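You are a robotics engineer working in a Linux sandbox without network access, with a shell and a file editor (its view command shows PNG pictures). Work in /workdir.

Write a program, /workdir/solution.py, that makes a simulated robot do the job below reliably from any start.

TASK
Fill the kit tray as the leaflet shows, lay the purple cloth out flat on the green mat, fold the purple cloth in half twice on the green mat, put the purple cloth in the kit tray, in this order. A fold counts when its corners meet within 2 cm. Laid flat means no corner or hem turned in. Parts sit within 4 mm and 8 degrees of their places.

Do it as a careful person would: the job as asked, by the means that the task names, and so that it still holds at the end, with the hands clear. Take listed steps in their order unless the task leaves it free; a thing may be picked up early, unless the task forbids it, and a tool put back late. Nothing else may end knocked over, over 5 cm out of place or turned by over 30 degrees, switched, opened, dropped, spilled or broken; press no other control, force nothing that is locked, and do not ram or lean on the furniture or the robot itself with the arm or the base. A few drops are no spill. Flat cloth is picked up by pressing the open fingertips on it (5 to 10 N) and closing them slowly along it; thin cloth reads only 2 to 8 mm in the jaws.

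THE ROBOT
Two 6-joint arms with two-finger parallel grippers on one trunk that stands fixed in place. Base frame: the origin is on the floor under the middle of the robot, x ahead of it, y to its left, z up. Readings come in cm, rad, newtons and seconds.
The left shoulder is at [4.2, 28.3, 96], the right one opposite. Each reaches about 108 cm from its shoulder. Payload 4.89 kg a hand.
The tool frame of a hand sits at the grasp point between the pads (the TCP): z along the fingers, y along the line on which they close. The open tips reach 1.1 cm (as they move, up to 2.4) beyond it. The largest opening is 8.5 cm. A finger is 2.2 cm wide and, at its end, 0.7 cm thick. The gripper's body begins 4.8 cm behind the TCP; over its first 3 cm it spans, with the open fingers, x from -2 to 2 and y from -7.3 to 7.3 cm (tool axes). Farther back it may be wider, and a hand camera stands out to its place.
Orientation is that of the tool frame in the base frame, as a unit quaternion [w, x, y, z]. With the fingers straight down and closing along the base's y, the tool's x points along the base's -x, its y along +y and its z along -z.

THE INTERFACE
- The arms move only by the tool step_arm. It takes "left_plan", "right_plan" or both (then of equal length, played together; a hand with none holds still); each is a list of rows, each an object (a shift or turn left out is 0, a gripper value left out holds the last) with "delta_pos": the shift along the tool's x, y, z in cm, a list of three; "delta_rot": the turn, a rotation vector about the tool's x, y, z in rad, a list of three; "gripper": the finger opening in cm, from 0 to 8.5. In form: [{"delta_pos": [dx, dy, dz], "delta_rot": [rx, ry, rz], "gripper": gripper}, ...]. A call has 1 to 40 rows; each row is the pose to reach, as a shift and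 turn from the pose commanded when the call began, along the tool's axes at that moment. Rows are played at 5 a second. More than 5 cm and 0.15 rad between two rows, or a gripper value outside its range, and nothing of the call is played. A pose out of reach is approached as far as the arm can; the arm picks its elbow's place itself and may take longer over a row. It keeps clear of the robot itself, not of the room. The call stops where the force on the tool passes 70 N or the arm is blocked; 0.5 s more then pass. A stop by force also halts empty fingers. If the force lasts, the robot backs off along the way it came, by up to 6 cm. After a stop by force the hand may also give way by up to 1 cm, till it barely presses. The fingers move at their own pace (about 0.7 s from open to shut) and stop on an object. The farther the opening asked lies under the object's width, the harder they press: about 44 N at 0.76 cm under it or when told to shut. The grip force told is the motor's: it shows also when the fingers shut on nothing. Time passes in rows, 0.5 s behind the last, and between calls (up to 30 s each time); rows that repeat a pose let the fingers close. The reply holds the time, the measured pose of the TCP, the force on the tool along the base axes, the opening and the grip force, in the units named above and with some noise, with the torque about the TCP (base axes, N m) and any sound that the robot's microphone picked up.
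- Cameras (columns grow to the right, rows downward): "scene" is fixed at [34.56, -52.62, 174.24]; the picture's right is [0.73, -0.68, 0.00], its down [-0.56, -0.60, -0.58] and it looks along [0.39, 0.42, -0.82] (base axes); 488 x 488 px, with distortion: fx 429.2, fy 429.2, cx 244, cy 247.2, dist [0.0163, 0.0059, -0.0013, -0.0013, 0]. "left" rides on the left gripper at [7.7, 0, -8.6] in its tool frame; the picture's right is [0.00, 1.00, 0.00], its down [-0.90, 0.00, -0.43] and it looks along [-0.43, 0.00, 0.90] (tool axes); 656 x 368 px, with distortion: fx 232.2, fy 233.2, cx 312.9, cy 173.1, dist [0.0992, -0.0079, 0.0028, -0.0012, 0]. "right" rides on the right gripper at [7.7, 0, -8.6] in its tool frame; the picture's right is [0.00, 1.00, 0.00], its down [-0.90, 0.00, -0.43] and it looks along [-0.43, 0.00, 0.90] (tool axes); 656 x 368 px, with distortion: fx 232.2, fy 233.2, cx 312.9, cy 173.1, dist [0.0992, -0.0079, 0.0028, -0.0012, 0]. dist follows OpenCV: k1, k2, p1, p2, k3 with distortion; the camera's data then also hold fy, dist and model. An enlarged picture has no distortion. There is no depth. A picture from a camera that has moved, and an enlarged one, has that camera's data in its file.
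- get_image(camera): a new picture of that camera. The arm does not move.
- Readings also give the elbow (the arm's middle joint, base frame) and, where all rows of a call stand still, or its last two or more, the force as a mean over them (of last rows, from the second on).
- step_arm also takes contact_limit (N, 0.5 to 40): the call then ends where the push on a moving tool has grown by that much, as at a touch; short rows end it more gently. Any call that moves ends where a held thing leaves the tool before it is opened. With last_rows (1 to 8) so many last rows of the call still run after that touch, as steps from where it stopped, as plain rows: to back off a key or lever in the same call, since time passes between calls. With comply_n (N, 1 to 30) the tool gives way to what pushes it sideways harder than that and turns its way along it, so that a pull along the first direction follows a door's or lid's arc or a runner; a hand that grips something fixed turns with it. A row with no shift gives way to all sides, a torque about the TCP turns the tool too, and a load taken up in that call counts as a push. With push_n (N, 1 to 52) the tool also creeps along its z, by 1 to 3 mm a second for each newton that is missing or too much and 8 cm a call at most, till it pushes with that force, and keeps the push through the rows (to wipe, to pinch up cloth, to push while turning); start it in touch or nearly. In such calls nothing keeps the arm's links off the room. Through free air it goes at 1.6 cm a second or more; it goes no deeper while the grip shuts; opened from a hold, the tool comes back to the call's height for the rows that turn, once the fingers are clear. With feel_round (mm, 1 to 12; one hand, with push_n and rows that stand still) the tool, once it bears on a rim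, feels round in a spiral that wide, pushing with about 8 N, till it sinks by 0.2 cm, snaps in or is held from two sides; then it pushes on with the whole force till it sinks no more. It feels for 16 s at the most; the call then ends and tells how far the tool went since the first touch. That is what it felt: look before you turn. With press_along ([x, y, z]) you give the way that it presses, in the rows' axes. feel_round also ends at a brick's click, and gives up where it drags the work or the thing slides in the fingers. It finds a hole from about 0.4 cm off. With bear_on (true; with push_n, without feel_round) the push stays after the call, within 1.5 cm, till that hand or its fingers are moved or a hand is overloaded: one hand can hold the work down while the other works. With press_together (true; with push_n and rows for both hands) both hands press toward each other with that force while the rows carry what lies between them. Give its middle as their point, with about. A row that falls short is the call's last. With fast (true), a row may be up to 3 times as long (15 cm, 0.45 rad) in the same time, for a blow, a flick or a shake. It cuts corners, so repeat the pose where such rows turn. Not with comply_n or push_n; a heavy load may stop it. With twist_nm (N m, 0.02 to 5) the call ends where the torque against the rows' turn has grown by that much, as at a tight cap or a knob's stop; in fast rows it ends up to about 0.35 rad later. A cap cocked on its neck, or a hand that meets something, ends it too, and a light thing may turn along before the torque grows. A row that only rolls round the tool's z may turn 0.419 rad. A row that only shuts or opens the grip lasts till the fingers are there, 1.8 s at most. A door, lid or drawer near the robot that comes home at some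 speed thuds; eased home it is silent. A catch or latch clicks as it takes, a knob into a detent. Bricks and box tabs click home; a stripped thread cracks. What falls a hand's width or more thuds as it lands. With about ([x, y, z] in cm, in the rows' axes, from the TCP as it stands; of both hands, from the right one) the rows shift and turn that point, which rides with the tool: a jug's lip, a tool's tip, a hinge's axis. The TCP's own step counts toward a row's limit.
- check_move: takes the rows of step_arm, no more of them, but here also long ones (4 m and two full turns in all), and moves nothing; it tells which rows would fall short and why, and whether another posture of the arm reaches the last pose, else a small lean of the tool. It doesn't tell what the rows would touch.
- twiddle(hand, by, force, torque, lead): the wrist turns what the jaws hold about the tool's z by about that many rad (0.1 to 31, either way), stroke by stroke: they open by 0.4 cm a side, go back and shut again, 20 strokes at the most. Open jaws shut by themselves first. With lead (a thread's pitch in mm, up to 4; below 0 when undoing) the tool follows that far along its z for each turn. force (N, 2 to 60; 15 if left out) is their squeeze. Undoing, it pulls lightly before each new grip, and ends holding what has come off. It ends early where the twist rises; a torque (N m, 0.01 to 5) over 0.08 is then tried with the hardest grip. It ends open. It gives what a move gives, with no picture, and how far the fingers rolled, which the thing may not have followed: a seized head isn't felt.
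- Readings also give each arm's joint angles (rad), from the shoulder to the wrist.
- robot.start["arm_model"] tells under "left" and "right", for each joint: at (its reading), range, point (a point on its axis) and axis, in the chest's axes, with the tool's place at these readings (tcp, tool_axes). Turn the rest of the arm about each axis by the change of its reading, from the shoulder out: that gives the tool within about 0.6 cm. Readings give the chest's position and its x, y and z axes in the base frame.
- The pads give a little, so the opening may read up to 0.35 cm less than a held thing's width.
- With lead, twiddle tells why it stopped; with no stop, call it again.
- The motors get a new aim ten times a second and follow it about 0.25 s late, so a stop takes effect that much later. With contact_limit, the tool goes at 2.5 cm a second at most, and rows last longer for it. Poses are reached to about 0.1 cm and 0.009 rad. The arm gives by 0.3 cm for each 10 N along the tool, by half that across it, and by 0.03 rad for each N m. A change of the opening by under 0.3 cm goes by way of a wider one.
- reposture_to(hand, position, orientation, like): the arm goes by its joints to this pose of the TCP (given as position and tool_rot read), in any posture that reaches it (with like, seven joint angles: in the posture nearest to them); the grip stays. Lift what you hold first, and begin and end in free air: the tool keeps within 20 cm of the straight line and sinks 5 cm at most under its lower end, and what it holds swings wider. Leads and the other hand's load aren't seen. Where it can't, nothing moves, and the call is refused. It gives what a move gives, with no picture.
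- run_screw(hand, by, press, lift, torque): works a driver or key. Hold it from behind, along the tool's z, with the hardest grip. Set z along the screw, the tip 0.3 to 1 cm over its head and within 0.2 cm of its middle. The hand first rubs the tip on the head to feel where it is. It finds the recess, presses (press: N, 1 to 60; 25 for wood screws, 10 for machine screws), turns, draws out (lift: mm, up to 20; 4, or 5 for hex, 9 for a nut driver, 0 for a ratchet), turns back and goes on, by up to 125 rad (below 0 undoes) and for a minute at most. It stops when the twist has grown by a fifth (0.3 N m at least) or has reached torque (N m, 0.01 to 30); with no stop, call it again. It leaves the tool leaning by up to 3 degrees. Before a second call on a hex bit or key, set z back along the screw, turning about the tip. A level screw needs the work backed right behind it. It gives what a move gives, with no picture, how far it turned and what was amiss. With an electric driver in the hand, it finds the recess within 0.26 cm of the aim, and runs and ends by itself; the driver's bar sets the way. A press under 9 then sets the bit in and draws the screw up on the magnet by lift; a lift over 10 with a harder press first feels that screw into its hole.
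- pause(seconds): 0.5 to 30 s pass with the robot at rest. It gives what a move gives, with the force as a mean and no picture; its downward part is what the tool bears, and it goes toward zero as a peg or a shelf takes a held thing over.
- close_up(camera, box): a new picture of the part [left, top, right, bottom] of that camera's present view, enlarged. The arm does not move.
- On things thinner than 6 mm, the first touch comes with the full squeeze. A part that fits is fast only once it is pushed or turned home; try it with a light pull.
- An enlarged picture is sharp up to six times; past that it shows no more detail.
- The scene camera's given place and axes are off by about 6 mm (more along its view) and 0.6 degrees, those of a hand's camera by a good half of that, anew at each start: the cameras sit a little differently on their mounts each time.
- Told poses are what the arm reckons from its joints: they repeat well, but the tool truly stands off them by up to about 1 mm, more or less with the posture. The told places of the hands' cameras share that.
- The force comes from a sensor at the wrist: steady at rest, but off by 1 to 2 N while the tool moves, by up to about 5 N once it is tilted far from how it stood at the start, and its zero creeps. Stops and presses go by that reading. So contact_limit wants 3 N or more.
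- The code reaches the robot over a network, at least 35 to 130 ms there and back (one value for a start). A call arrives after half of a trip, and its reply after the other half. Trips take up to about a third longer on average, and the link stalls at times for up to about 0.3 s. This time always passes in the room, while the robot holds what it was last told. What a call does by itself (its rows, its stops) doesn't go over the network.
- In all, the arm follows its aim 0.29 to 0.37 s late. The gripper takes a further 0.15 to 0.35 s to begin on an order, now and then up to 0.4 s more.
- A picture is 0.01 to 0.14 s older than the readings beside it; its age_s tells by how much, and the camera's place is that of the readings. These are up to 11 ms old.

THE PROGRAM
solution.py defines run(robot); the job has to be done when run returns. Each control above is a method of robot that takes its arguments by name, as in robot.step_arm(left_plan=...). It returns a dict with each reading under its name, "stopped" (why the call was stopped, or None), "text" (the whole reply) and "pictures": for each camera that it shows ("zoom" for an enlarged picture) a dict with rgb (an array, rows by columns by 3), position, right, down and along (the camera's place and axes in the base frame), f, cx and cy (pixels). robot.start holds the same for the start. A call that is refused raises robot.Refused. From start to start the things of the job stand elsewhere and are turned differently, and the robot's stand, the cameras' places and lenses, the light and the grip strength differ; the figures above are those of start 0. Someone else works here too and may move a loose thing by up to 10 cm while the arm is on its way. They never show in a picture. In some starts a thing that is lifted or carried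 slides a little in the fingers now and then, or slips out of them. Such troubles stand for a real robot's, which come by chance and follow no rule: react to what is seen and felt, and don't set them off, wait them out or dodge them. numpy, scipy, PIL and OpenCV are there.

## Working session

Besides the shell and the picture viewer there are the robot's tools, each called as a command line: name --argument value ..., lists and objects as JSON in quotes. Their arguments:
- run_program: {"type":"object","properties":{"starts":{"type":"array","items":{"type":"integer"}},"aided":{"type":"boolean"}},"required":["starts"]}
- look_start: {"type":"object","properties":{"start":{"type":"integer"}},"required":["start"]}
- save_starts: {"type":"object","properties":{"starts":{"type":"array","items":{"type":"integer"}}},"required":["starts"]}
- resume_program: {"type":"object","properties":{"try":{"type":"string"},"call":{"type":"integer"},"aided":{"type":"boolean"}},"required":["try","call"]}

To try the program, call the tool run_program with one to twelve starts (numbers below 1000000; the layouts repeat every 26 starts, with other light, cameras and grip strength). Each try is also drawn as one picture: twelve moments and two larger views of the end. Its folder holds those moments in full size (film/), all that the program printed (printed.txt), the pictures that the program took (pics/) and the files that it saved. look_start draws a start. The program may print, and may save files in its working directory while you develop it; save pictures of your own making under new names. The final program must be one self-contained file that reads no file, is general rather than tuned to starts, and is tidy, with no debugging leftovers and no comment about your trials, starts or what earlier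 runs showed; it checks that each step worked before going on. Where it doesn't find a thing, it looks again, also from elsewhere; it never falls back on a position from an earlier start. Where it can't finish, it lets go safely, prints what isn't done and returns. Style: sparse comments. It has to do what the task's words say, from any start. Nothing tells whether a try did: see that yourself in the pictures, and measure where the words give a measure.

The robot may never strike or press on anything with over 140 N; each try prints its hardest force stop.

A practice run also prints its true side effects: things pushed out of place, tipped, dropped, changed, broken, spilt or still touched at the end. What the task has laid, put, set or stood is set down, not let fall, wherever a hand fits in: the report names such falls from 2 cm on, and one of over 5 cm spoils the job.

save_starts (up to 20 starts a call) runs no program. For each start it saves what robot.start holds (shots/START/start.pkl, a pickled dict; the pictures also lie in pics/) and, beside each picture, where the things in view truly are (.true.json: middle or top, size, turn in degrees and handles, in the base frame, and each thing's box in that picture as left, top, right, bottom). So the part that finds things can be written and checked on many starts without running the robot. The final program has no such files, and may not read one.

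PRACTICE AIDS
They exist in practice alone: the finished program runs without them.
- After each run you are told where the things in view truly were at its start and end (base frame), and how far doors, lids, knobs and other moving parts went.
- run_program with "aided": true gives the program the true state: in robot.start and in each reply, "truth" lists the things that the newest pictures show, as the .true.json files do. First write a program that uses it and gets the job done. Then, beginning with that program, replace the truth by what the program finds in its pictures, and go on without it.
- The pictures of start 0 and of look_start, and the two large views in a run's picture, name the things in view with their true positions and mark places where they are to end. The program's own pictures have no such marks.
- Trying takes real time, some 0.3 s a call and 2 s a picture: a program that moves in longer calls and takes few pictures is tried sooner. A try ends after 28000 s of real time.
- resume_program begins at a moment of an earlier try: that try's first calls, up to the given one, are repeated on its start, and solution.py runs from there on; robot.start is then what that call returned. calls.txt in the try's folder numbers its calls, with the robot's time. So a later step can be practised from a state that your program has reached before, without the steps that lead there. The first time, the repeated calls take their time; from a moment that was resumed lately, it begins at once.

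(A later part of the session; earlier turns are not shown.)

```bash
cd /workdir && ls && wc -l src/*.py && cat tmp/build.sh && cat src/t_cloth.py && cat src/fold.py
```

```text
__pycache__
pics
runs
shots
solution.py
src
start0
tmp
   284 src/base.py
   378 src/cloth_act.py
    93 src/cloth_see.py
    69 src/dbg.py
   156 src/find.py
   129 src/fold.py
   490 src/kit.py
   222 src/see.py
    19 src/t_cloth.py
    33 src/t_explore.py
    16 src/t_kit.py
    12 src/t_leaf.py
    20 src/t_side.py
    15 src/t_slide.py
    10 src/t_unfold.py
  1946 total
#!/bin/bash
cd /workdir/src; cat base.py dbg.py see.py find.py kit.py cloth_see.py cloth_act.py $(ls fold.py 2>/dev/null) $1 > ../solution.py; python3 -m py_compile ../solution.py

def run(robot):
    prepare(robot)
    b = Body(robot)
    mat, edge = survey(b)
    say(b, 'survey', np.round(mat.foot, 2), round(mat.yaw, 3), edge, round(mat.error, 2), mat.count, hands=[])
    kit = Kit(b, mat, edge)
    try:
        kit.fill()
        kit.clear_mat()
        import pickle
        pickle.dump((b.gains, b.fixes, mat.foot, mat.axes, edge, {n: (p.foot, p.axes) for n, p in kit.places.items()}, (kit.home.foot, kit.home.axes)), open('state.pkl', 'wb'))
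        Folder(kit).finish()
        kit.put_tray_back()
        kit.rise()
        b.go('right', REST['right'], down_pose())
        print('done', b.state['time_s'])
    except Stuck as e:
        print('stuck', e)


FOLDS = (
    SimpleNamespace(line=np.pi / 2, way=np.pi / 2, yaws=(-np.pi, 0.0), leans=(0.0, 0.0), inset=2.2, bias=0.25, path=((-23, 18), (-20, 13), (-14, 7), (-5, 3), (0, 1.5))),
    SimpleNamespace(line=0.0, way=-np.pi / 2, yaws=(0.0, 0.0), leans=(0.0, 0.7), inset=2.0, bias=0.6, path=((-24, 18), (-23, 14.8), (-14, 11.8), (-9, 8), (-4, 3), (0, 1.2))),
)
STOW_PATH = ((-16, 20), (-16, 15.5), (-10, 11), (-4, 4.5), (0, 1.2))


def side_middle(outline, angle):
    """The middle of the side that faces a heading."""
    corners = outline.quad()[0]
    middles = (corners + np.roll(corners, 1, 0)) / 2
    return middles[np.argmax(middles @ heading(angle)[:2])]


def is_folded(outline, times):
    """Whether the outline is that of the whole cloth after so many folds with its corners together."""
    corners, off = outline.quad()
    sides = np.sort(np.linalg.norm(corners - np.roll(corners, 1, 0), axis=1))
    if times == 0:
        return off < 0.8 and outline.area > 0.955 * SIDE ** 2 and np.abs(sides - SIDE).max() < 1.2 and all(outline.inside(corner) > -1.0 for corner in corners)
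    return off < 1.2 and np.abs(sides - SIDE / np.array([2, 2, times, times]) - 0.3).max() < 1.5


class Folder(Spreader):
    """Folds the cloth by lifting it along its middle line and laying it down double."""

    def held_at(self, hand, tip, yaw, lean):
        return tip_goal(tip, down_pose(yaw, lean)) if lean else self.carried(hand, tip, yaw)

    def ridge_pose(self, hand, point, yaw, lean=0.0):
        poses = [rot for _, rot in self.pinch_poses(hand, point, yaw, (0,), (lean,)) if abs(wrap(pose_angles(rot)[0] - yaw)) < 0.1]
        if not poses:
            raise Stuck("the purple cloth is out of reach")
        return poses[0]

    def fold(self, outline, fold, spine):
        """Fold along a line and lay the fold's middle at spine; False if the cloth was not pinched up."""
        body = self.body
        ends = side_middle(outline, fold.line), side_middle(outline, fold.line + np.pi)
        line = fold.line + wrap(angle_of(ends[0] - ends[1]) - fold.line)
        inwards, grips = {hand: -OUTWARD[hand] * heading(line)[:2] for hand in HANDS}, {}
        for hand, end, yaw, lean in zip(HANDS, ends, fold.yaws, fold.leans):
            point = end + fold.inset * inwards[hand] + fold.bias * heading(line + fold.way)[:2]
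            grips[hand] = point, self.ridge_pose(hand, point, line + yaw, lean)
        self.note('fold', [point for point, _ in grips.values()])  #DBG
        if len(self.pinch_firmly(grips, inwards)) < 2:
            self.part_hands()
            return False
        self.carry({hand: [self.held_at(hand, at(self.tip(hand), self.level + 18), line + yaw, lean)] for hand, yaw, lean in zip(HANDS, fold.yaws, fold.leans)}, speed=12)
        self.carry({hand: [(body.p(hand) + 2 * OUTWARD[hand] * heading(line), None, None)] for hand in HANDS}, speed=1.5, contact_limit=3)
        half = np.linalg.norm(self.tip("left") - self.tip("right")) / 2 - 0.25
        say(body, 'hanging', round(2 * half - np.linalg.norm(grips['left'][0] - grips['right'][0]), 2), truth(body, 'purple cloth')['own_corners'])  #DBG
        goals = {}
        for hand, yaw, lean in zip(HANDS, fold.yaws, fold.leans):
            end = at(spine, self.level) + OUTWARD[hand] * half * heading(fold.line)
            goals[hand] = [self.held_at(hand, end + s * heading(fold.line + fold.way) + z * UP, fold.line + yaw, lean) for s, z in fold.path]
        self.carry(goals, speed=10)
        say(body, 'laid double')  #DBG
        self.part_hands()
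        self.where = spine
        return True

    def part_hands(self):
        self.let_go(HANDS, 4.0)
        self.body.go("right", self.body.p("right") + [-8, -4, 5])

    def stow(self, outline):
        """Take the folded cloth by its fold and lay it in the tray's large compartment; False if it was not pinched up."""
        body, reach, tray = self.body, self.body.reach["right"], self.kit.places["tray"]
        spine, inward = side_middle(outline, -np.pi / 2), unit(side_middle(outline, np.pi / 2) - side_middle(outline, -np.pi / 2))
        yaw, point = angle_of(inward) - np.pi / 2, spine + 1.2 * inward
        self.note('stow', [point])  #DBG
        body.go("left", REST["left"], down_pose(), speed=24)
        if not self.pinch_firmly({"right": (point, self.ridge_pose("right", point, yaw))}, {"right": 0.6 * inward}):
            self.let_go(["right"])
            return False
        self.carry({"right": [self.carried("right", at(point, self.level + 20), yaw), self.carried("right", at(point, self.level + 29), yaw)]}, speed=12)
        say(body, 'hanging', truth(body, 'purple cloth')['own_corners'], hands=['right'])  #DBG
        yaw = wrap(tray.yaw + np.pi / 2, np.pi)
        way = min((yaw - np.pi / 2, yaw + np.pi / 2), key=lambda way: not reach.allows(tray([0, COMPARTMENT, 20]) - 10 * heading(way), down_pose(yaw)))
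        end = tray([0, COMPARTMENT, FLOOR]) + 6.8 * heading(way)
        self.carry({"right": [self.carried("right", end + s * heading(way) + z * UP, yaw) for s, z in ((STOW_PATH[0][0], 29), *STOW_PATH)]}, speed=10)
        say(body, 'stowed', round(np.degrees(yaw)), round(np.degrees(way)), hands=['right'])  #DBG
        self.let_go(["right"], 3.0)
        self.where = end[:2]
        return True

    def in_tray(self):
        tray = self.kit.locate("tray")
        outline = cloth_outline(self.body.picture("right"), self.level + 0.1)
        if outline is None:
            return False
        outline = self.look_closely("right", outline, 'in tray')
        self.note('tray')  #DBG
        return is_folded(outline, 2) and np.abs((outline.points - tray([0, COMPARTMENT, 0])[:2]) @ tray.axes[:2, :2]).max() < 10.6

    def on_mat(self, outline):
        return np.abs(outline.points - self.mat).max() < 17.6

    def advance(self, outline, folds):
        """Take the next step with the cloth, which has had so many folds (None: not yet flat); gives their new number, 3 once it is in the tray."""
        if is_folded(outline, 0):
            self.trail, self.released, self.failed, self.best, self.stale = None, [], [], 0.0, 0
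            if self.on_mat(outline):
                return int(self.fold(outline, FOLDS[0], self.mat - [15.0, 0]))
            corners = outline.quad()[0]
            k = np.argmax([(corners[k - 1] + corners[k]) @ (self.mat - outline.centre) for k in range(4)])
            self.centre_on_mat(corners[k - 1], corners[k])
        elif folds == 1 and is_folded(outline, 1):
            return 1 + self.fold(outline, FOLDS[1], np.array([self.mat[0] - 7.5, np.clip(0, self.mat[1] - 14.5, self.mat[1] - 7)]))
        elif folds == 2 and is_folded(outline, 2) and self.on_mat(outline):
            return 2 if not self.stow(outline) else 3 * self.in_tray()
        else:
            self.open_further(outline)
        return 0

    def finish(self):
        folds = 0
        for _ in range(40):
            try:
                folds = self.advance(self.look(), folds)
            except Slipped:
                self.set_down()
                folds, self.trail, self.released, self.failed = 0, None, [], []
            if folds == 3:
                return
        raise Stuck("the purple cloth is not folded and in the tray")
```

```bash
cd /workdir && cat src/base.py src/dbg.py
```

```text
from copy import copy
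from types import SimpleNamespace

import numpy as np
import cv2
from scipy.ndimage import gaussian_filter1d, minimum_filter1d
from scipy.optimize import least_squares
from scipy.spatial.transform import Rotation

HANDS = ("left", "right")
TIP = 2.35
UP = np.array([0.0, 0.0, 1.0])
REST = {"left": np.array([56.0, 42.0, 104.0]), "right": np.array([56.0, -38.0, 104.0])}
OUTWARD = {"left": 1.0, "right": -1.0}
ARM_RADIUS = 4.5
HAND_SHAPE = np.array([[0, y, z, radius] for y, z, radius in ((1.8, 1.2, 1.3), (2.5, -1.5, 1.5), (3.5, -4.5, 2.2), (3.0, -7.5, 2.5)) for y in (y, -y)]
                      + [[0, 0, -11, 4.0], [7.9, 0, -9.5, 2.2], [5.5, 0, -13, 1.5], [-4.5, 0, -15, 2.3]])


def unit(v):
    v = np.asarray(v, float)
    return v / max(np.linalg.norm(v), 1e-9)


def turn(vector):
    return cv2.Rodrigues(np.asarray(vector, float))[0]


def turn_vector(matrix):
    return Rotation.from_matrix(matrix).as_rotvec()


def heading(angle):
    return np.array([np.cos(angle), np.sin(angle), 0.0])


def angle_of(vector):
    return np.arctan2(vector[1], vector[0])


def wrap(angle, period=2 * np.pi):
    return (angle + period / 2) % period - period / 2


def at(xy, z):
    return np.array([xy[0], xy[1], z], float)


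def down_pose(yaw=0.0, lean=0.0, toward=None):
    """Fingers down, the camera behind them as seen along yaw; the tips lean toward a heading."""
    toward = yaw if toward is None else toward
    return turn(-lean * heading(toward + np.pi / 2)) @ turn(yaw * UP) @ np.diag([-1.0, 1.0, -1.0])


def pose_angles(rot):
    """The yaw and the lean (a level rotation vector) of a tool orientation."""
    axis = np.cross(-UP, rot[:, 2])
    lean = unit(axis) * np.arctan2(np.linalg.norm(axis), -rot[2, 2])
    ahead = -(turn(-lean) @ rot)[:, 0]
    return np.arctan2(ahead[1], ahead[0]), lean


def blend(start, end):
    """Orientations between two, by the way that never winds the wrist through its back."""
    (yaw0, lean0), (yaw1, lean1) = pose_angles(start), pose_angles(end)
    size = abs(yaw1 - yaw0) + np.linalg.norm(lean1 - lean0)
    return size, lambda t: turn(lean0 + t * (lean1 - lean0)) @ down_pose(yaw0 + t * (yaw1 - yaw0))


def tip_offset(rot):
    """From the TCP to where the shut fingertips meet a level surface."""
    return rot @ np.array([-0.9 * np.tanh(rot[2, 0] / 0.12), -0.5 * np.tanh(rot[2, 1] / 0.12), TIP])


class Slipped(Exception):
    """What a hand carried has left it, or the hand was stopped on its way."""


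class Stuck(Exception):
    """A step of the job cannot be done."""


class Camera:
    def __init__(self, picture, gains=1.0):
        self.rgb = (picture["rgb"] * gains).astype(np.float32)
        self.position = np.array(picture["position"], float)
        self.axes = np.column_stack([picture["right"], picture["down"], picture["along"]]).astype(float)
        self.matrix = np.array([[picture["f"], 0, picture["cx"]], [0, picture.get("fy", picture["f"]), picture["cy"]], [0, 0, 1.0]])
        self.dist = np.array(picture.get("dist", np.zeros(5)), float)
        self.image = cv2.GaussianBlur(self.rgb, (0, 0), 0.8)

    def fixed(self, fix):
        """The same picture from a camera shifted and turned along its own axes."""
        camera = copy(self)
        camera.position, camera.axes = self.position + self.axes @ fix[:3], self.axes @ turn(fix[3:])
        return camera

    def project(self, points):
        local = (np.asarray(points, float) - self.position) @ self.axes
        depth = np.maximum(local[..., 2], 1e-3)
        x, y = local[..., 0] / depth, local[..., 1] / depth
        if self.dist.any():
            k1, k2, p1, p2, k3 = self.dist
            r2 = np.minimum(x * x + y * y, 4.0)
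            gain = 1 + r2 * (k1 + r2 * (k2 + r2 * k3))
            x, y = x * gain + 2 * p1 * x * y + p2 * (r2 + 2 * x * x), y * gain + p1 * (r2 + 2 * y * y) + 2 * p2 * x * y
        return np.stack([x * self.matrix[0, 0] + self.matrix[0, 2], y * self.matrix[1, 1] + self.matrix[1, 2]], -1)

    def rays(self, pixels):
        pixels = np.asarray(pixels, float)
        flat = cv2.undistortPoints(pixels.reshape(-1, 1, 2), self.matrix, self.dist).reshape(-1, 2)
        rays = np.column_stack([flat, np.ones(len(flat))]) @ self.axes.T
        return (rays / np.linalg.norm(rays, axis=1, keepdims=True)).reshape(pixels.shape[:-1] + (3,))

    def on_level(self, pixels, z):
        rays = self.rays(pixels)
        return self.position + rays * ((z - self.position[2]) / np.minimum(rays[..., 2:], -1e-3))


class Reach:
    """Where an arm's links lie and what it reaches with its elbow up, from the arm's model."""

    def __init__(self, model, chest):
        points = np.array(model["point"]) + chest
        across = np.array(model["axis"][1])
        flat = points - np.outer((points - points[0]) @ across, across)
        wrist = points[5] + np.dot(points[6] - points[5], model["axis"][5]) * np.array(model["axis"][5])
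        self.base = points[0]
        self.offset = (wrist - self.base) @ across
        self.upper, self.fore = np.linalg.norm(flat[3] - flat[1]), np.linalg.norm(flat[4] - flat[3])
        self.link = np.linalg.norm(wrist - points[5])
        self.hand = np.linalg.norm(np.array(model["tcp"]) + chest - wrist)

    def bearing(self, point):
        return np.arctan2(point[1] - self.base[1], point[0] - self.base[0])

    def joints(self, position, rot):
        """The arm's azimuth and its three wrist joints, from the hand inward."""
        wrist = position - self.hand * rot[:, 2]
        azimuth = self.bearing(wrist) - np.arcsin(self.offset / max(np.linalg.norm((wrist - self.base)[:2]), 20))
        across = heading(azimuth + np.pi / 2)
        middle = wrist - self.link * unit(np.cross(rot[:, 2], across))
        return azimuth, wrist, middle, middle - self.offset * across

    def allows(self, position, rot, spare=0.0):
        azimuth, _, _, inner = self.joints(position, rot)
        if abs(rot[:, 2] @ heading(azimuth + np.pi / 2)) > 0.9 or abs(wrap(pose_angles(rot)[0] - azimuth)) > 2.7:
            return False
        return np.linalg.norm(inner - self.base) < self.upper + self.fore - 0.7 - spare

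    def spheres(self, position, rot):
        """Rows of x, y, z and radius that cover the hand (first) and the arm up to the elbow."""
        azimuth, wrist, middle, inner = self.joints(position, rot)
        span = min(np.linalg.norm(inner - self.base), self.upper + self.fore - 1e-3)
        bend = np.arccos((self.upper ** 2 + span ** 2 - self.fore ** 2) / (2 * self.upper * span))
        elbow = self.base + self.upper * turn(-bend * heading(azimuth + np.pi / 2)) @ unit(inner - self.base)
        links = ((position - 14 * rot[:, 2], wrist - 3 * rot[:, 2], 4), (wrist, middle + 0.3 * (middle - wrist), 4), (middle, inner + 0.2 * (inner - middle), 5), (inner, elbow, 11))
        arm = np.vstack([np.linspace(first, last, count) for first, last, count in links])
        return np.vstack([np.column_stack([position + HAND_SHAPE[:, :3] @ rot.T, HAND_SHAPE[:, 3]]), np.column_stack([arm, np.full(len(arm), ARM_RADIUS)])])

    def leaning(self, position, yaw, toward=None, least=0.0, most=0.95, ahead=0.0, spare=0.0):
        """The most upright orientation that reaches position with the point so far ahead of the TCP."""
        toward = self.bearing(position) if toward is None else toward
        for lean in np.arange(least, most, 0.03):
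            rot = down_pose(yaw, lean, toward)
            if self.allows(position - ahead * rot[:, 2], rot, spare):
                return rot
        return None

    def nearest(self, position, rot):
        """The pose itself, or else leant about the fingertips until the arm reaches it."""
        tip, across = position + TIP * rot[:, 2], heading(self.bearing(position) + np.pi / 2)
        for lean in np.arange(0, 0.8, 0.01):
            leant = turn(-lean * across) @ rot
            if self.allows(tip - TIP * leant[:, 2], leant):
                return tip - TIP * leant[:, 2], leant
        return position, rot


def gap(first, second):
    return (np.linalg.norm(first[:, None, :3] - second[:, :3], axis=-1) - first[:, None, 3] - second[:, 3]).min()


class Body:
    def __init__(self, robot):
        self.robot = robot
        self.state = dict(robot.start)
        chest = np.array(self.state["chest position"])
        self.reach = {hand: Reach(robot.start["arm_model"][hand], chest) for hand in HANDS}
        self.last = None
        self.gains, self.fixes, self.mounts = {hand: np.ones(3) for hand in HANDS}, {hand: np.zeros(6) for hand in HANDS}, {}

    def p(self, hand):
        return np.array(self.state[hand + "_position"], float)

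    def r(self, hand):
        w, x, y, z = self.state[hand + "_tool_rot"]
        return Rotation.from_quat([x, y, z, w]).as_matrix()

    def force(self, hand):
        return np.array(self.state[hand + "_contact_force"], float)

    def opening(self, hand):
        return self.state[hand + "_opening"]

    def step(self, **arguments):
        reply = self.robot.step_arm(**arguments)
        self.state.update(reply)
        self.last = reply
        self.state["stopped"] = reply["stopped"] or next((line for line in reply["text"].splitlines() if "out of reach" in line), None)
        return self.state["stopped"]

    def even(self, paths):
        """The same paths with rows put in wherever a step is too long."""
        before = {hand: (self.p(hand), self.r(hand)) for hand in paths}
        evened = {hand: [] for hand in paths}
        for i in range(max(len(rows) for rows in paths.values())):
            ends = {hand: rows[min(i, len(rows) - 1)] for hand, rows in paths.items()}
            steps = {hand: (ends[hand][0] - before[hand][0], turn_vector(ends[hand][1] @ before[hand][1].T)) for hand in paths}
            count = 1 + int(max(max(np.linalg.norm(shift) / 4.9, np.linalg.norm(twist) / 0.145) for shift, twist in steps.values()))
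            for hand, (shift, twist) in steps.items():
                evened[hand] += [(before[hand][0] + shift * k / count, turn(twist * k / count) @ before[hand][1], ends[hand][2]) for k in range(1, count + 1)]
                before[hand] = ends[hand][:2]
        return evened

    def play(self, paths, **options):
        """paths: per hand, rows of (position, rotation, opening or None) in the base frame."""
        paths = self.even(paths)
        count = max(len(rows) for rows in paths.values())
        for first in range(0, count, 40):
            plans = {}
            for hand, rows in paths.items():
                p, r = self.p(hand), self.r(hand)
                plan = []
                for i in range(first, min(first + 40, count)):
                    position, rot, grip = rows[min(i, len(rows) - 1)]
                    row = {"delta_pos": (r.T @ (position - p)).tolist(), "delta_rot": turn_vector(r.T @ rot).tolist()}
                    if grip is not None:
                        row["gripper"] = float(grip)
                    plan.append(row)
                plans[hand + "_plan"] = plan
            stopped = self.step(**plans, **options)
            if stopped:
                return stopped
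        return None

    def move(self, goals, speed=20.0, **options):
        """goals: per hand, a list of (position, rotation, opening); None keeps a value."""
        paths = {hand: [] for hand in goals}
        now = {hand: (self.p(hand), self.r(hand)) for hand in goals}
        for leg in range(max(len(g) for g in goals.values())):
            ends, count = {}, 1
            for hand, legs in goals.items():
                position, rot, grip = legs[min(leg, len(legs) - 1)]
                position = now[hand][0] if position is None else np.asarray(position, float)
                rot = now[hand][1] if rot is None else rot
                size, between = blend(now[hand][1], rot)
                ends[hand] = position, rot, grip, between
                count = max(count, int(np.ceil(np.linalg.norm(position - now[hand][0]) * 5 / speed)), int(np.ceil(size / 0.12)))
            for hand, (position, rot, grip, between) in ends.items():
                p = now[hand][0]
                for i in range(1, count + 1):
                    paths[hand].append((*self.reach[hand].nearest(p + (position - p) * i / count, between(i / count)), grip))
                now[hand] = position, rot
        return self.play(paths, **options)

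    def go(self, hand, position=None, rot=None, grip=None, **options):
        return self.move({hand: [(position, rot, grip)]}, **options)

    def picture(self, hand):
        self.last = self.robot.get_image(camera=hand)
        camera = Camera(self.last["pictures"][hand], self.gains[hand])
        self.mounts[hand] = camera, self.p(hand), self.r(hand)
        return camera.fixed(self.fixes[hand])

    def close_up(self, hand, points, margin=10):
        """An enlarged picture of the part of the view that holds the points."""
        camera, position, rot = self.mounts[hand]
        pixels = camera.project(position + (np.asarray(points) - self.p(hand)) @ self.r(hand) @ rot.T)
        size = np.array(camera.rgb.shape[1::-1])
        low = np.clip(pixels.min(0) - margin, 0, size - 40)
        box = [*low, *np.clip(pixels.max(0) + margin, low + 40, size)]
        self.last = self.robot.close_up(camera=hand, box=[int(v) for v in box])
        return Camera(self.last["pictures"]["zoom"], self.gains[hand]).fixed(self.fixes[hand])

import time
T0 = time.time()
LOG = open('log.txt', 'w')
def truth(b, name):
    t = b.last['truth'] if b.last and any(x['name'] == name for x in b.last['truth']) else b.state['truth']
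    return [x for x in t if x['name'] == name][0]
def log(*a):
    print(*a, file=LOG, flush=True)
def say(b, *a, hands=HANDS):
    s = b.state
    log(f"[{time.time()-T0:5.0f}|{s['time_s']:5.0f}]", *a, ('| STOP ' + s['stopped'].replace('out of reach, approached as far as the arm can', 'short').replace('the force on the tool changed by as much as was asked', 'touch').replace('stopped in ', '').split('; the commanded')[0][:130]) if s['stopped'] else '', *[f"| {h[0]} p{np.round(s[h+'_position'],1).tolist()} F{s[h+'_contact_force']} o{s[h+'_opening']} g{s[h+'_grip_force']}" for h in hands])
def zoom_at(b, cam, point, half):
    c = SCENE[0] if cam == 'scene' else b.picture(cam)
    px = c.project(point)
    rad = half * c.matrix[0, 0] / np.linalg.norm(point - c.position)
    h, w = c.rgb.shape[:2]
    x0 = np.clip(px[0] - rad, 0, max(w - 2 * rad, 0)); y0 = np.clip(px[1] - rad, 0, max(h - 2 * rad, 0))
    b.last = b.robot.close_up(camera=cam, box=[int(v) for v in (x0, y0, min(x0 + 2 * rad, w), min(y0 + 2 * rad, h))])
    return Camera(b.last['pictures']['zoom'])
def ortho(c, centre, half, step=0.1, z=74.3):
    xs = centre[0] + np.arange(half, -half, -step); ys = centre[1] + np.arange(half, -half, -step)
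    P = np.stack([*np.meshgrid(xs, ys, indexing='ij'), np.full((len(xs), len(ys)), z)], -1)
    px = c.project(P).astype(np.float32)
    return np.clip(cv2.remap(c.rgb, px[..., 0], px[..., 1], cv2.INTER_LINEAR), 0, 255).astype(np.uint8)
COUNT = [0]
def save(name, rgb):
    COUNT[0] += 1
    cv2.imwrite(f'v{COUNT[0]:02d}_{name}.png', np.ascontiguousarray(np.clip(rgb[:, :, ::-1], 0, 255).astype(np.uint8)))

ARM_MODEL = {'left': {'at': [0.12741, 0.29671, 0.0, 1.6146, 1.91236, 1.57115, 0.12741], 'range': [[-2.96706, 2.96706], [-1.65806, 1.95477], [0.0, 0.0], [0.03491, 2.86234], [-1.15192, 4.76475], [-2.96706, 2.96706], [-3.05433, 3.05433]], 'point': [[6.0, 42.0, 0.0], [4.25, 28.31, 0.0], [4.25, 28.31, 0.0], [18.24, 39.73, 40.64], [54.89, 35.03, 27.55], [53.28, 22.44, 27.55], [63.21, 21.17, 17.56]], 'axis': [[0.0, 0.0, -1.0], [0.127, 0.9919, 0.0], [0.0, 0.0, 0.0], [0.127, 0.9919, 0.0], [-0.127, -0.9919, 0.0], [0.9919, -0.127, 0.001], [-0.001, -0.0002, 1.0]], 'slides': [False, False, False, False, False, False, False], 'tcp': [63.22, 21.17, 3.36], 'tool_axes': [[-1.0, 0.0, -0.001], [0.0, 1.0, 0.0002], [0.001, 0.0002, -1.0]]}, 'right': {'at': [0.15324, 0.1789, 0.0, 1.77203, 1.95058, 1.57045, 0.15359], 'range': [[-2.96706, 2.96706], [-1.65806, 1.95477], [0.0, 0.0], [0.03491, 2.86234], [-1.15192, 4.76475], [-2.96706, 2.96706], [-3.05433, 3.05433]], 'point': [[6.0, -42.0, 0.0], [3.89, -28.36, 0.0], [3.89, -28.36, 0.0], [13.37, -40.15, 41.82], [49.34, -34.6, 27.28], [47.41, -22.05, 27.28], [57.28, -20.52, 17.28]], 'axis': [[0.0, 0.0, 1.0], [-0.1526, 0.9883, 0.0], [0.0, 0.0, 0.0], [-0.1526, 0.9883, 0.0], [0.1526, -0.9883, 0.0], [-0.9883, -0.1526, 0.0004], [-0.0004, 0.0002, -1.0]], 'slides': [False, False, False, False, False, False, False], 'tcp': [57.28, -20.52, 3.07], 'tool_axes':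 [[-1.0, 0.0004, 0.0004], [0.0004, 1.0, 0.0002], [-0.0004, 0.0002, -1.0]]}}
SCENE = []
def prepare(robot):
    SCENE.append(Camera((robot.start if 'scene' in robot.start.get('pictures', {}) else robot.get_image(camera='scene'))['pictures']['scene']))
    if 'arm_model' not in robot.start:
        log('no arm model', list(robot.start))
        robot.start['arm_model'] = ARM_MODEL
    if 'left_position' not in robot.start:
        robot.start.update(robot.pause(seconds=0.5))
def draw_outline(c, o, centre, marks=(), own=(), half=30):
    im = ortho(c, centre, half)
    f = lambda p: (int((centre[1] + half - p[1]) * 10), int((centre[0] + half - p[0]) * 10))
    if o is not None:
        for p in o.points[::6]: cv2.circle(im, f(p), 0, (255, 255, 255), -1)
        for t in o.tips:
            cv2.line(im, f(t.point), f(t.point + 2 * t.inward), (255, 0, 0), 2)
            cv2.putText(im, '%d/%d' % (np.degrees(t.angle), np.degrees(t.close)), f(t.point - 2.0 * t.inward + [0, 3]), 0, 0.6, (255, 255, 255), 2)
        cv2.putText(im, 'area %d' % o.area, (5, im.shape[0] - 8), 0, 0.8, (255, 255, 255), 2)
    for p in own: cv2.circle(im, f(p), 8, (255, 255, 0), 2)
    for p in marks: cv2.circle(im, f(p), 7, (0, 255, 255), -1)
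    return im

def variant():
    import os
    for k in range(100):
        try:
            os.mkdir(f'/workdir/tmp/var/{k}'); log('variant', k); return k
        except FileExistsError:
            pass


NAMES = {'tray': 'kit tray', 'block': 'foam block', 'blue': 'blue spray bottle', 'green': 'green refill bottle', 'yellow': 'yellow swab tube', 'red': 'red lens brush'}
def versus(b, name, place):
    t = [x for x in (b.last or {}).get('truth', []) if x['name'] == NAMES[name] and 'centre' in x]
    s = f"{name} at {np.round(place.foot, 2).tolist()} yaw {np.degrees(place.yaw):.1f} tilt {np.degrees(np.arccos(min(1, place.axes[2, 2]))):.1f}" + ''.join(f" {k} {getattr(place, k):.2f}" for k in ('score', 'support') if hasattr(place, k))
    if t:
        t = t[0]
        s += f" | err {np.round(place([0, 0, t['size'][2] / 2]) - t['centre'], 2).tolist()} true tilt {t['tilt']}" + (f" yaw err {np.degrees(wrap(place.yaw - np.radians(t['yaw']))):.1f}" if name in ('tray', 'block') else '')
    return s
```

```bash
cd /workdir && cat src/cloth_act.py
```

```text
SIDE, SLIDE_INSET = 29.5, 6.0


def tip_goal(tip, rot, grip=None):
    return tip - tip_offset(rot), rot, grip


def bell(excess, width):
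    return np.exp(-(max(excess, 0) / width) ** 2)


class ClothHands:
    """Looking at the cloth, pinching it up, carrying it and letting it go."""

    def __init__(self, kit):
        self.kit, self.body, self.mat, self.level, self.edge = kit, kit.body, kit.mat.foot[:2], kit.level + MAT_SIZE[2], kit.edge
        self.where = self.mat + [0, 25]
        self.random = np.random.default_rng(0)

    def tip(self, hand):
        return self.body.p(hand) + tip_offset(self.body.r(hand))

    def yaw(self, hand):
        return pose_angles(self.body.r(hand))[0]

    def carried(self, hand, tip, yaw):
        reach = self.body.reach[hand]
        rot = reach.leaning(tip, yaw, ahead=TIP, spare=1.0)
        return tip_goal(tip, down_pose(yaw, 0.95, reach.bearing(tip)) if rot is None else rot)

    def clearance(self, goals):
        return gap(*[self.body.reach[hand].spheres(*goals[hand][:2]) for hand in HANDS])

    def withdraw(self):
        body = self.body
        low = [hand for hand in HANDS if self.tip(hand)[2] < self.level + 13]
        if low:
            body.move({hand: [self.carried(hand, at(self.tip(hand) - 4 * body.r(hand)[:, 2], self.level + 14), self.yaw(hand))[:1] + (None, None)] for hand in low}, speed=24)
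        body.go("right", REST["right"], down_pose(), speed=24)

    def look(self, name="look"):
        body = self.body
        self.withdraw()
        outline = None
        for y in (None, None, -5, 45, 20):
            spot = np.array([self.mat[0] - 8, np.clip(self.where[1] if outline or y is None else y, -5, 45), self.level + 44])
            body.go("left", spot, body.reach["left"].leaning(spot, 0.0, 0.0, least=0.08), 8.5, speed=24)
            outline = cloth_outline(body.picture("left"), self.level + 0.1)
            if outline is not None:
                self.where = outline.centre
                if abs(np.clip(self.where[1], -5, 45) - spot[1]) < 12:
                    break
        if outline is None:
            raise Stuck("the purple cloth was not found")
        return self.look_closely("left", outline, name)

    def look_closely(self, hand, outline, name):
        body = self.body
        camera = body.close_up(hand, np.column_stack([outline.points, np.full(len(outline.points), self.level)]), 14)
        outline = cloth_outline(camera, self.level + 0.1) or outline
        t = self.truth = truth(body, 'purple cloth')  #DBG
        self.picture = camera, outline, np.array([self.mat[0] - 2, outline.centre[1]])  #DBG
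        q, off = outline.quad()  #DBG
        say(body, name, t['own_corners'], t['lies_open'], t['top_z'], 'area', round(outline.area), 'off', round(off, 2), 'sides', np.round(np.linalg.norm(q - np.roll(q, 1, 0), axis=1), 2).tolist(), hands=[])  #DBG
        return outline

    def note(self, name, marks=()):  #DBG
        save(name, draw_outline(*self.picture, marks=marks, own=self.truth['own_corners'], half=25))  #DBG

    def pinch_poses(self, hand, point, ridge, offs=(0, 15, -15, 30, -30, 45, -45, 60, -60), splays=(0.0,)):
        """(cost, orientation) of the ways to pinch up a ridge that runs along a heading."""
        reach, tip, found = self.body.reach[hand], at(point, self.level), []
        for off in np.radians(offs):
            for yaw in (wrap(ridge + off), wrap(ridge + off + np.pi)):
                if abs(yaw) > 2.3:
                    continue
                ahead = yaw if np.cos(yaw - reach.bearing(tip)) > 0 else yaw + np.pi
                for splay in splays:
                    rot = reach.leaning(tip + 5 * UP, yaw, ahead + np.pi * (splay < 0), least=abs(splay), most=0.8, ahead=TIP, spare=1.0)
                    if rot is not None and reach.allows(tip - tip_offset(rot), rot) and self.kit.room(placed(hand_shape(4.5), tip - tip_offset(rot), rot)) > 0.3:
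                        found.append((abs(off) + 1.5 * np.arccos(-rot[2, 2]), rot))
        return found

    def press(self, hands, force):
        body = self.body
        for hand in hands:
            free = body.force(hand)
            for _ in range(4):
                body.step(**{hand + "_plan": [{}] * 3}, push_n=force)
                if (free - body.force(hand)) @ body.r(hand)[:, 2] > 0.55 * force:
                    break

    def come_down(self, grips, opening, height=0.6):
        """Bring the fingertips over their points; False if the way is barred."""
        goals = {hand: [tip_goal(at(point, self.level + z), rot, opening) for z in (10, 4)] for hand, (point, rot) in grips.items()}
        for hand in grips:
            if np.linalg.norm(self.tip(hand)[:2] - grips[hand][0]) < 4 and self.tip(hand)[2] < self.level + 10:
                goals[hand][0] = goals[hand][1]
        return not (self.body.move(goals, speed=24)
                    or self.body.move({hand: [tip_goal(at(point, self.level + height), rot)] for hand, (point, rot) in grips.items()}, speed=12))

    def pinch(self, grips, opening=4.0):
        """Pinch the cloth up at (point, orientation) for each hand; gives the hands that hold it."""
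        body = self.body
        if not self.come_down(grips, opening):
            say(body, 'barred')  #DBG
            return []
        self.press(grips, 6)
        rows = [{"gripper": float(width), "delta_pos": [0.03 * (i % 2), 0, 0]} for i, width in enumerate(np.linspace(opening, 0, 13)[1:])]
        if body.step(**{hand + "_plan": rows + [{}] * 3 for hand in grips}, push_n=6):
            body.step(**{hand + "_plan": [{"gripper": 0.0}] for hand in grips})
        body.move({hand: [(body.p(hand) + 2 * UP, None, 0.0)] for hand in grips}, speed=6)
        say(body, 'pinched', [np.round(np.degrees([pose_angles(r)[0], np.arccos(-r[2, 2])])).tolist() for _, r in grips.values()], hands=grips)  #DBG
        return self.holding(grips)

    def holding(self, hands=HANDS):
        return [hand for hand in hands if 0.08 < self.body.opening(hand) < 2.0]

    def pinch_firmly(self, grips, inwards, opening=4.0):
        """Pinch, and where a hand stays empty try again a little farther in."""
        held = self.pinch(grips, opening)
        for deeper in (0.6, 1.5):
            if len(held) < len(grips) and not self.body.state["stopped"]:
                held += self.pinch({hand: (point + deeper * inwards[hand], rot) for hand, (point, rot) in grips.items() if hand not in held}, opening)
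        return held

    def carry(self, goals, **options):
        stopped = self.body.move(goals, **options)
        if stopped:  #DBG
            say(self.body, 'carry')  #DBG
        if len(self.holding(goals)) < len(goals) or (stopped and "contact_limit" not in options):
            raise Slipped

    def let_go(self, hands, opening=4.5):
        body = self.body
        if hands:
            body.step(**{hand + "_plan": [{"gripper": opening}] for hand in hands})
            body.move({hand: [(body.p(hand) - 5 * body.r(hand)[:, 2], None, None)] for hand in hands}, speed=12)

    def draw_out(self, hand):
        """Hang the cloth from one hand and draw it out along the table."""
        side, x, lane = OUTWARD[hand], self.mat[0] - 3, self.mat[1] - (0 if hand == "left" else -6)
        yaw = np.clip(self.yaw(hand), -1.0, 1.0)
        start = self.tip(hand)
        path = [self.carried(hand, at(start, max(start[2], self.level + (20 if start[1] > self.mat[1] - 22 else 40))), self.yaw(hand))]
        path += [self.carried(hand, np.array([x, lane + side * y, self.level + z]), yaw) for y, z in ((-14, 44), (-15, 40), (-5, 32), (12, 12), (27, 1.5))]
        self.carry({hand: path}, speed=20)
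        self.let_go([hand])
        self.where = np.array([x, lane + side * 10])

    def set_down(self):
        """After a mishap, put whatever still hangs from the hands back on the table."""
        body, held = self.body, self.holding()
        say(body, 'set down', held)  #DBG
        if len(held) == 2:
            middle = (self.tip("left") + self.tip("right")) / 2
            body.move({hand: [(body.p(hand) + at(self.mat - [5, 0], z) - middle, None, None) for z in (max(middle[2], self.level + 5), self.level + 3)] for hand in held}, speed=15)
            return self.let_go(held)
        for hand in set(HANDS) - set(held):
            body.move({hand: [(body.p(hand) + 6 * UP, None, 4.5), (REST[hand], down_pose(), None)]}, speed=24)
        for hand in held:
            try:
                self.draw_out(hand)
            except Slipped:
                body.go(hand, *self.carried(hand, at(self.mat - [5, 0], self.level + 3), 0.0))
                self.let_go([hand])


class Spreader(ClothHands):
    """Opens the cloth out: whatever trails when it is drawn over the table is one of its corners."""

    def __init__(self, kit):
        super().__init__(kit)
        self.trail, self.released, self.failed = None, [], []
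        self.best, self.stale, self.slides = 0.0, 0, 0

    def corner_chance(self, tip, outline):
        shape = bell(tip.angle - 1.70, 0.3) * bell(tip.close - 2.0, 0.4) * bell(1.4 - tip.angle, 0.4)
        if self.trail is None:
            return 0.6 * shape
        depths = outline.points @ self.trail
        trailing = np.clip((-tip.inward @ self.trail - 0.4) / 0.25, 0, 1) * np.clip(((tip.point @ self.trail - depths.min()) / np.ptp(depths) - 0.4) / 0.2, 0, 1)
        return 0.55 * shape + 0.45 * trailing

    def doubt(self, point):
        return 0.6 * sum(np.linalg.norm(point - failed) < 4 for failed in self.failed)

    def usable_tips(self, outline):
        tips = [tip for tip in outline.tips if tip.point[0] > self.edge + 1.0 and (tip.point + 2.8 * tip.inward)[0] > self.edge + 2.5]
        for tip in tips:
            tip.chance, tip.grip = self.corner_chance(tip, outline), tip.point + 2.8 * tip.inward
        return tips

    def pairs(self, outline):
        """(worth, first, second) for the places, in counter-clockwise order, that may share a hem."""
        tips, found = self.usable_tips(outline), []
        couples = [(first, second) for first in tips for second in tips if first is not second]
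        for tip in tips:
            for way in (1, -1):
                end = outline.straight_run(tip, way) if tip.chance > 0.4 else None
                if end is not None and end.point[0] > self.edge + 3:
                    end.chance, end.grip = 0.0, end.point + 2.0 * end.inward
                    couples.append((tip, end)[::way])
        for first, second in couples:
            length, off = np.linalg.norm(second.point - first.point), outline.between(first, second)
            if length < 12 or off.max() > 4:
                continue
            straight, share = bell(np.abs(off).max() - 0.5, 1.2), min(length / SIDE, 1.0)
            worth = first.chance * second.chance * (1.7 * (1 - straight) + 3.0 * straight * bell(abs(length - SIDE + 0.2) - 1.2, 1.5))
            worth += max(first.chance, second.chance) * (0.4 + 0.9 * straight * share) + 0.4 * share
            worth -= 0.25 * max(length - SIDE - 2, 0) + 0.12 * off.max() + self.doubt(first.grip) + self.doubt(second.grip)
            if len(self.released) == 2 and all(min(np.linalg.norm(tip.grip - point) for point in self.released) < 7 for tip in (first, second)):
                worth -= 1.2
            found.append((worth + self.random.normal(0, 0.05), first, second))
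        return sorted(found, key=lambda pair: -pair[0])

    def plan_pair(self, first, second):
        """The cheapest way to take two places with the two hands, or None."""
        best = None
        for tips, way in (((second, first), 1), ((first, second), -1)):
            swing = wrap(np.pi / 2 - angle_of(tips[0].grip - tips[1].grip))
            if abs(swing) > 1.9:
                continue
            options = []
            for hand, tip in zip(HANDS, tips):
                poses = self.pinch_poses(hand, tip.grip, angle_of(tip.inward), splays=(0.0, 0.4, -0.4, 0.7))
                poses = [(cost + 0.5 * max(abs(pose_angles(rot)[0] + swing) - 0.8, 0), rot) for cost, rot in poses]
                options.append(sorted(poses, key=lambda pose: pose[0])[:14])
            half = np.linalg.norm(tips[0].grip - tips[1].grip) / 2
            for cost, rots in sorted(((a[0] + b[0], (a[1], b[1])) for a in options[0] for b in options[1]), key=lambda both: both[0]):
                grips = {hand: (tip.grip, rot) for hand, tip, rot in zip(HANDS, tips, rots)}
                yaws = np.clip([pose_angles(rot)[0] + swing for rot in rots], -2.0, 2.0)
                hanging = {hand: goals[0] for hand, goals in self.pair_path([(at(self.mat - [10, 0], self.level + 30), np.pi / 2, half, yaws)]).items()}
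                if self.clearance({hand: tip_goal(at(point, self.level), rot) for hand, (point, rot) in grips.items()}) > 1.5 and self.clearance(hanging) > 0.5:
                    cost += 0.4 * abs(swing) + 0.3 * (way < 0)
                    if best is None or cost < best.cost:
                        square = [wrap(-OUTWARD[hand] * np.pi * (2 + way) / 4 - angle_of(tip.inward) - swing) for hand, tip in zip(HANDS, tips)]
                        best = SimpleNamespace(cost=cost, grips=grips, way=way, yaws=yaws, square_yaws=np.clip(yaws + np.clip(square, -1.2, 1.2), -2.0, 2.0),
                                               inwards={hand: tip.inward for hand, tip in zip(HANDS, tips)})
                    break
        return best

    def pair_path(self, stations):
        """Both hands' goals for stations of (middle, heading to the left hand, half span, yaws)."""
        return {hand: [self.carried(hand, middle + OUTWARD[hand] * half * heading(angle), yaws[k]) for middle, angle, half, yaws in stations] for k, hand in enumerate(HANDS)}

    def pair_now(self):
        left, right = self.tip("left"), self.tip("right")
        return (left + right) / 2, np.pi / 2 + wrap(angle_of(left - right) - np.pi / 2), np.linalg.norm(left - right) / 2, np.array([self.yaw(hand) for hand in HANDS])

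    def shake_out(self, outline):
        choices = []
        for tip in self.usable_tips(outline):
            worth = 3 * tip.chance + np.linalg.norm(tip.point - outline.centre) / 10 - 2 * self.doubt(tip.grip) + self.random.normal(0, 0.1)
            for hand in HANDS:
                choices += [(0.4 * cost + 0.2 * abs(pose_angles(rot)[0]) + 0.5 * (hand == "right") - worth, hand, tip, rot)
                            for cost, rot in self.pinch_poses(hand, tip.grip, angle_of(tip.inward))]
        for point in [] if choices else 0.6 * outline.points[::20] + 0.4 * outline.centre:
            tip = SimpleNamespace(grip=point, inward=unit(outline.centre - point))
            if point[0] > self.edge + 2 and outline.inside(point) > 0:
                choices += [(cost + 2 * self.doubt(point) - 0.2 * outline.inside(point), hand, tip, rot) for hand in HANDS for cost, rot in self.pinch_poses(hand, point, 0.0, (0, 45, 90, -45))]
        if not choices:
            raise Stuck("the purple cloth is out of reach")
        _, hand, tip, rot = min(choices, key=lambda choice: choice[0])
        self.note('one', [tip.grip])  #DBG
        if hand == "right":
            self.body.go("left", REST["left"], down_pose(), speed=24)
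        if not self.pinch_firmly({hand: (tip.grip, rot)}, {hand: tip.inward}):
            self.failed.append(tip.grip)
            return self.let_go([hand])
        self.draw_out(hand)
        self.trail, self.released, self.failed = np.array([0.0, -OUTWARD[hand]]), [], []

    def spread(self, plan):
        """Lift the cloth by two places, draw it taut between them and pull it over the table."""
        body = self.body
        held = self.pinch_firmly(plan.grips, plan.inwards)
        if len(held) < 2:
            self.failed += [point for hand, (point, _) in plan.grips.items() if hand not in held]
            return self.let_go(HANDS)
        middle, angle, half, yaws = self.pair_now()
        half -= 0.3
        low, hang = middle + 5 * UP, at(self.mat - [10, 0], self.level + 32)
        goals = self.pair_path([(low + t * (hang - low), angle + t * (np.pi / 2 - angle), half, yaws + t * (plan.yaws - yaws)) for t in (0.33, 0.67, 1.0)])
        self.carry({hand: [(body.p(hand) + 5 * UP, None, None)] + goals[hand] for hand in HANDS}, speed=18)
        self.carry({hand: [(body.p(hand) + OUTWARD[hand] * (20 - half) * heading(np.pi / 2), None, None)] for hand in HANDS}, speed=2.5, contact_limit=4)
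        half = self.pair_now()[2] - 0.4
        whole = 22.5 < 2 * half < 27
        yaws = plan.square_yaws if whole else plan.yaws
        say(body, 'taut', round(half * 2, 1), truth(body, 'purple cloth')['own_corners'], hands=[])  #DBG

        def draw(path):
            self.carry(self.pair_path([(np.array([x, self.mat[1], self.level + z]), np.pi / 2, half, yaws) for x, z in path]), speed=15)

        edge = self.edge
        if plan.way > 0:
            end = edge + 17 if whole else next((x for x in np.arange(edge + 34, edge + 17, -1) if self.both_reach(x, half, yaws)), edge + 17)
            draw([(edge - 4.5, 31), (edge - 4.5, 20), (edge + 4.5, 9), (edge + 12.5, 4), (end, 3)])
        else:
            far = next((x for x in np.arange(edge + 34, edge + 22, -1) if self.both_reach(x, half, yaws, 30, 0.95)), edge + 22)
            if whole:
                draw([(far, 31), (far - 1, 28), (far - 7, 24.5), (edge + 5, 3)])
            else:
                draw([(far - 6, 40), (far, 36), (far - 3, 29), (far - 9, 24.5), (far - 19, 15), (edge - 5, 4), (edge, 7), (edge + 8, 3)])
        say(body, 'laid', plan.way, whole)  #DBG
        self.trail, self.released, self.failed = np.array([-plan.way, 0.0]), [self.tip(hand)[:2] for hand in HANDS], []
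        self.let_go(HANDS, 5.0)
        self.where = self.mat

    def both_reach(self, x, half, yaws, height=3, most=0.65):
        return all(self.body.reach[hand].leaning(np.array([x, self.mat[1] + OUTWARD[hand] * half, self.level + height]), yaw, most=most, ahead=TIP, spare=1.0) is not None
                   for hand, yaw in zip(HANDS, yaws))

    def slide(self, start, ahead, end, new_ahead):
        """Pull the cloth along the table under the pressed tips of one open hand, turning a heading into another."""
        body, options = self.body, []
        for hand in HANDS:
            for turned in (0, np.pi):
                yaws, reach = wrap(ahead + turned) + np.array([0, wrap(new_ahead - ahead)]), body.reach[hand]
                back = np.pi * (np.cos(yaws[1] - reach.bearing(end)) < 0)
                for lean in np.arange(0, 0.9, 0.03):
                    rots = [down_pose(yaw, lean, yaw + back) for yaw in yaws]
                    if all(reach.allows(at(point, self.level + z) - tip_offset(rot), rot, 1.0) for point, rot in zip((start, end), rots) for z in (0, 4)):
                        options.append((lean + 0.1 * abs(yaws[1]) + 0.05 * (hand == "right"), hand, rots))
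                        break
        if not options:
            return
        _, hand, rots = min(options, key=lambda option: option[0])
        if hand == "right":
            body.go("left", REST["left"], down_pose(), speed=24)
        if self.come_down({hand: (start, rots[0])}, 8.0, 0.3):
            self.press([hand], 8)
            body.go(hand, body.p(hand) + at(end - start, 0) + tip_offset(rots[0]) - tip_offset(rots[1]), rots[1], speed=5, push_n=8)
            say(body, 'slid', hands=[hand])  #DBG
            body.go(hand, body.p(hand) - 4 * body.r(hand)[:, 2], speed=10)
        self.released = [point + end - start for point in self.released]
        self.where = self.mat

    def centre_on_mat(self, first, second):
        """Slide the cloth by the hem between two corners, given counter-clockwise, to its place on the mat."""
        outward = angle_of(second - first) - np.pi / 2
        square, start = outward - wrap(outward, np.pi / 2), (first + second) / 2 - SLIDE_INSET * heading(outward)[:2]
        self.note('slide', [start])  #DBG
        self.slide(start, outward, self.mat - [0.5, 0] + (SIDE / 2 - SLIDE_INSET) * heading(square)[:2], square)

    def pull_in(self, outline):
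        """If the cloth hangs over the table's edge and its far side is no use, slide it on."""
        if outline.points[:, 0].min() > self.edge + 0.7:
            return False
        corners = [outline.points[np.argmax(outline.points @ [1, side])] for side in (-1, 1)]
        width, depth = np.linalg.norm(corners[0] - corners[1]), np.mean(corners, 0)[0] - self.edge
        square = abs(width - SIDE) < 1.5 and outline.area > 0.93 * width * min(depth, SIDE) and outline.quad()[1] < 2.5
        if width < 16 or depth > 31 or not (square or self.trail is None or self.trail[0] < 0):
            return False
        self.centre_on_mat(*corners)
        return True

    def open_further(self, outline):
        """One step toward a flat cloth."""
        if self.slides < 2 and self.pull_in(outline):
            self.slides += 1
            return
        self.best, self.stale, self.slides = max(self.best, outline.area), 0 if outline.area > self.best + 25 else self.stale + 1, 0
        choice = None
        if self.stale < 4 and (self.trail is not None or outline.area > 0.6 * SIDE ** 2):
            for worth, first, second in self.pairs(outline)[:6]:
                plan = self.plan_pair(first, second) if choice is None or worth > choice[0] else None
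                log('   pair', round(worth, 2), np.round([first.chance, second.chance], 2), np.round(first.point), np.round(second.point), plan and round(plan.cost, 2))  #DBG
                if plan is not None and worth - 0.25 * plan.cost > (0.2 if choice is None else choice[0]):
                    choice = worth - 0.25 * plan.cost, plan
        if choice is None:
            self.best, self.stale = 0.0, 0
            self.shake_out(outline)
        else:
            self.note('two' + '-+'[choice[1].way > 0], [point for point, _ in choice[1].grips.values()])  #DBG
            self.spread(choice[1])
```

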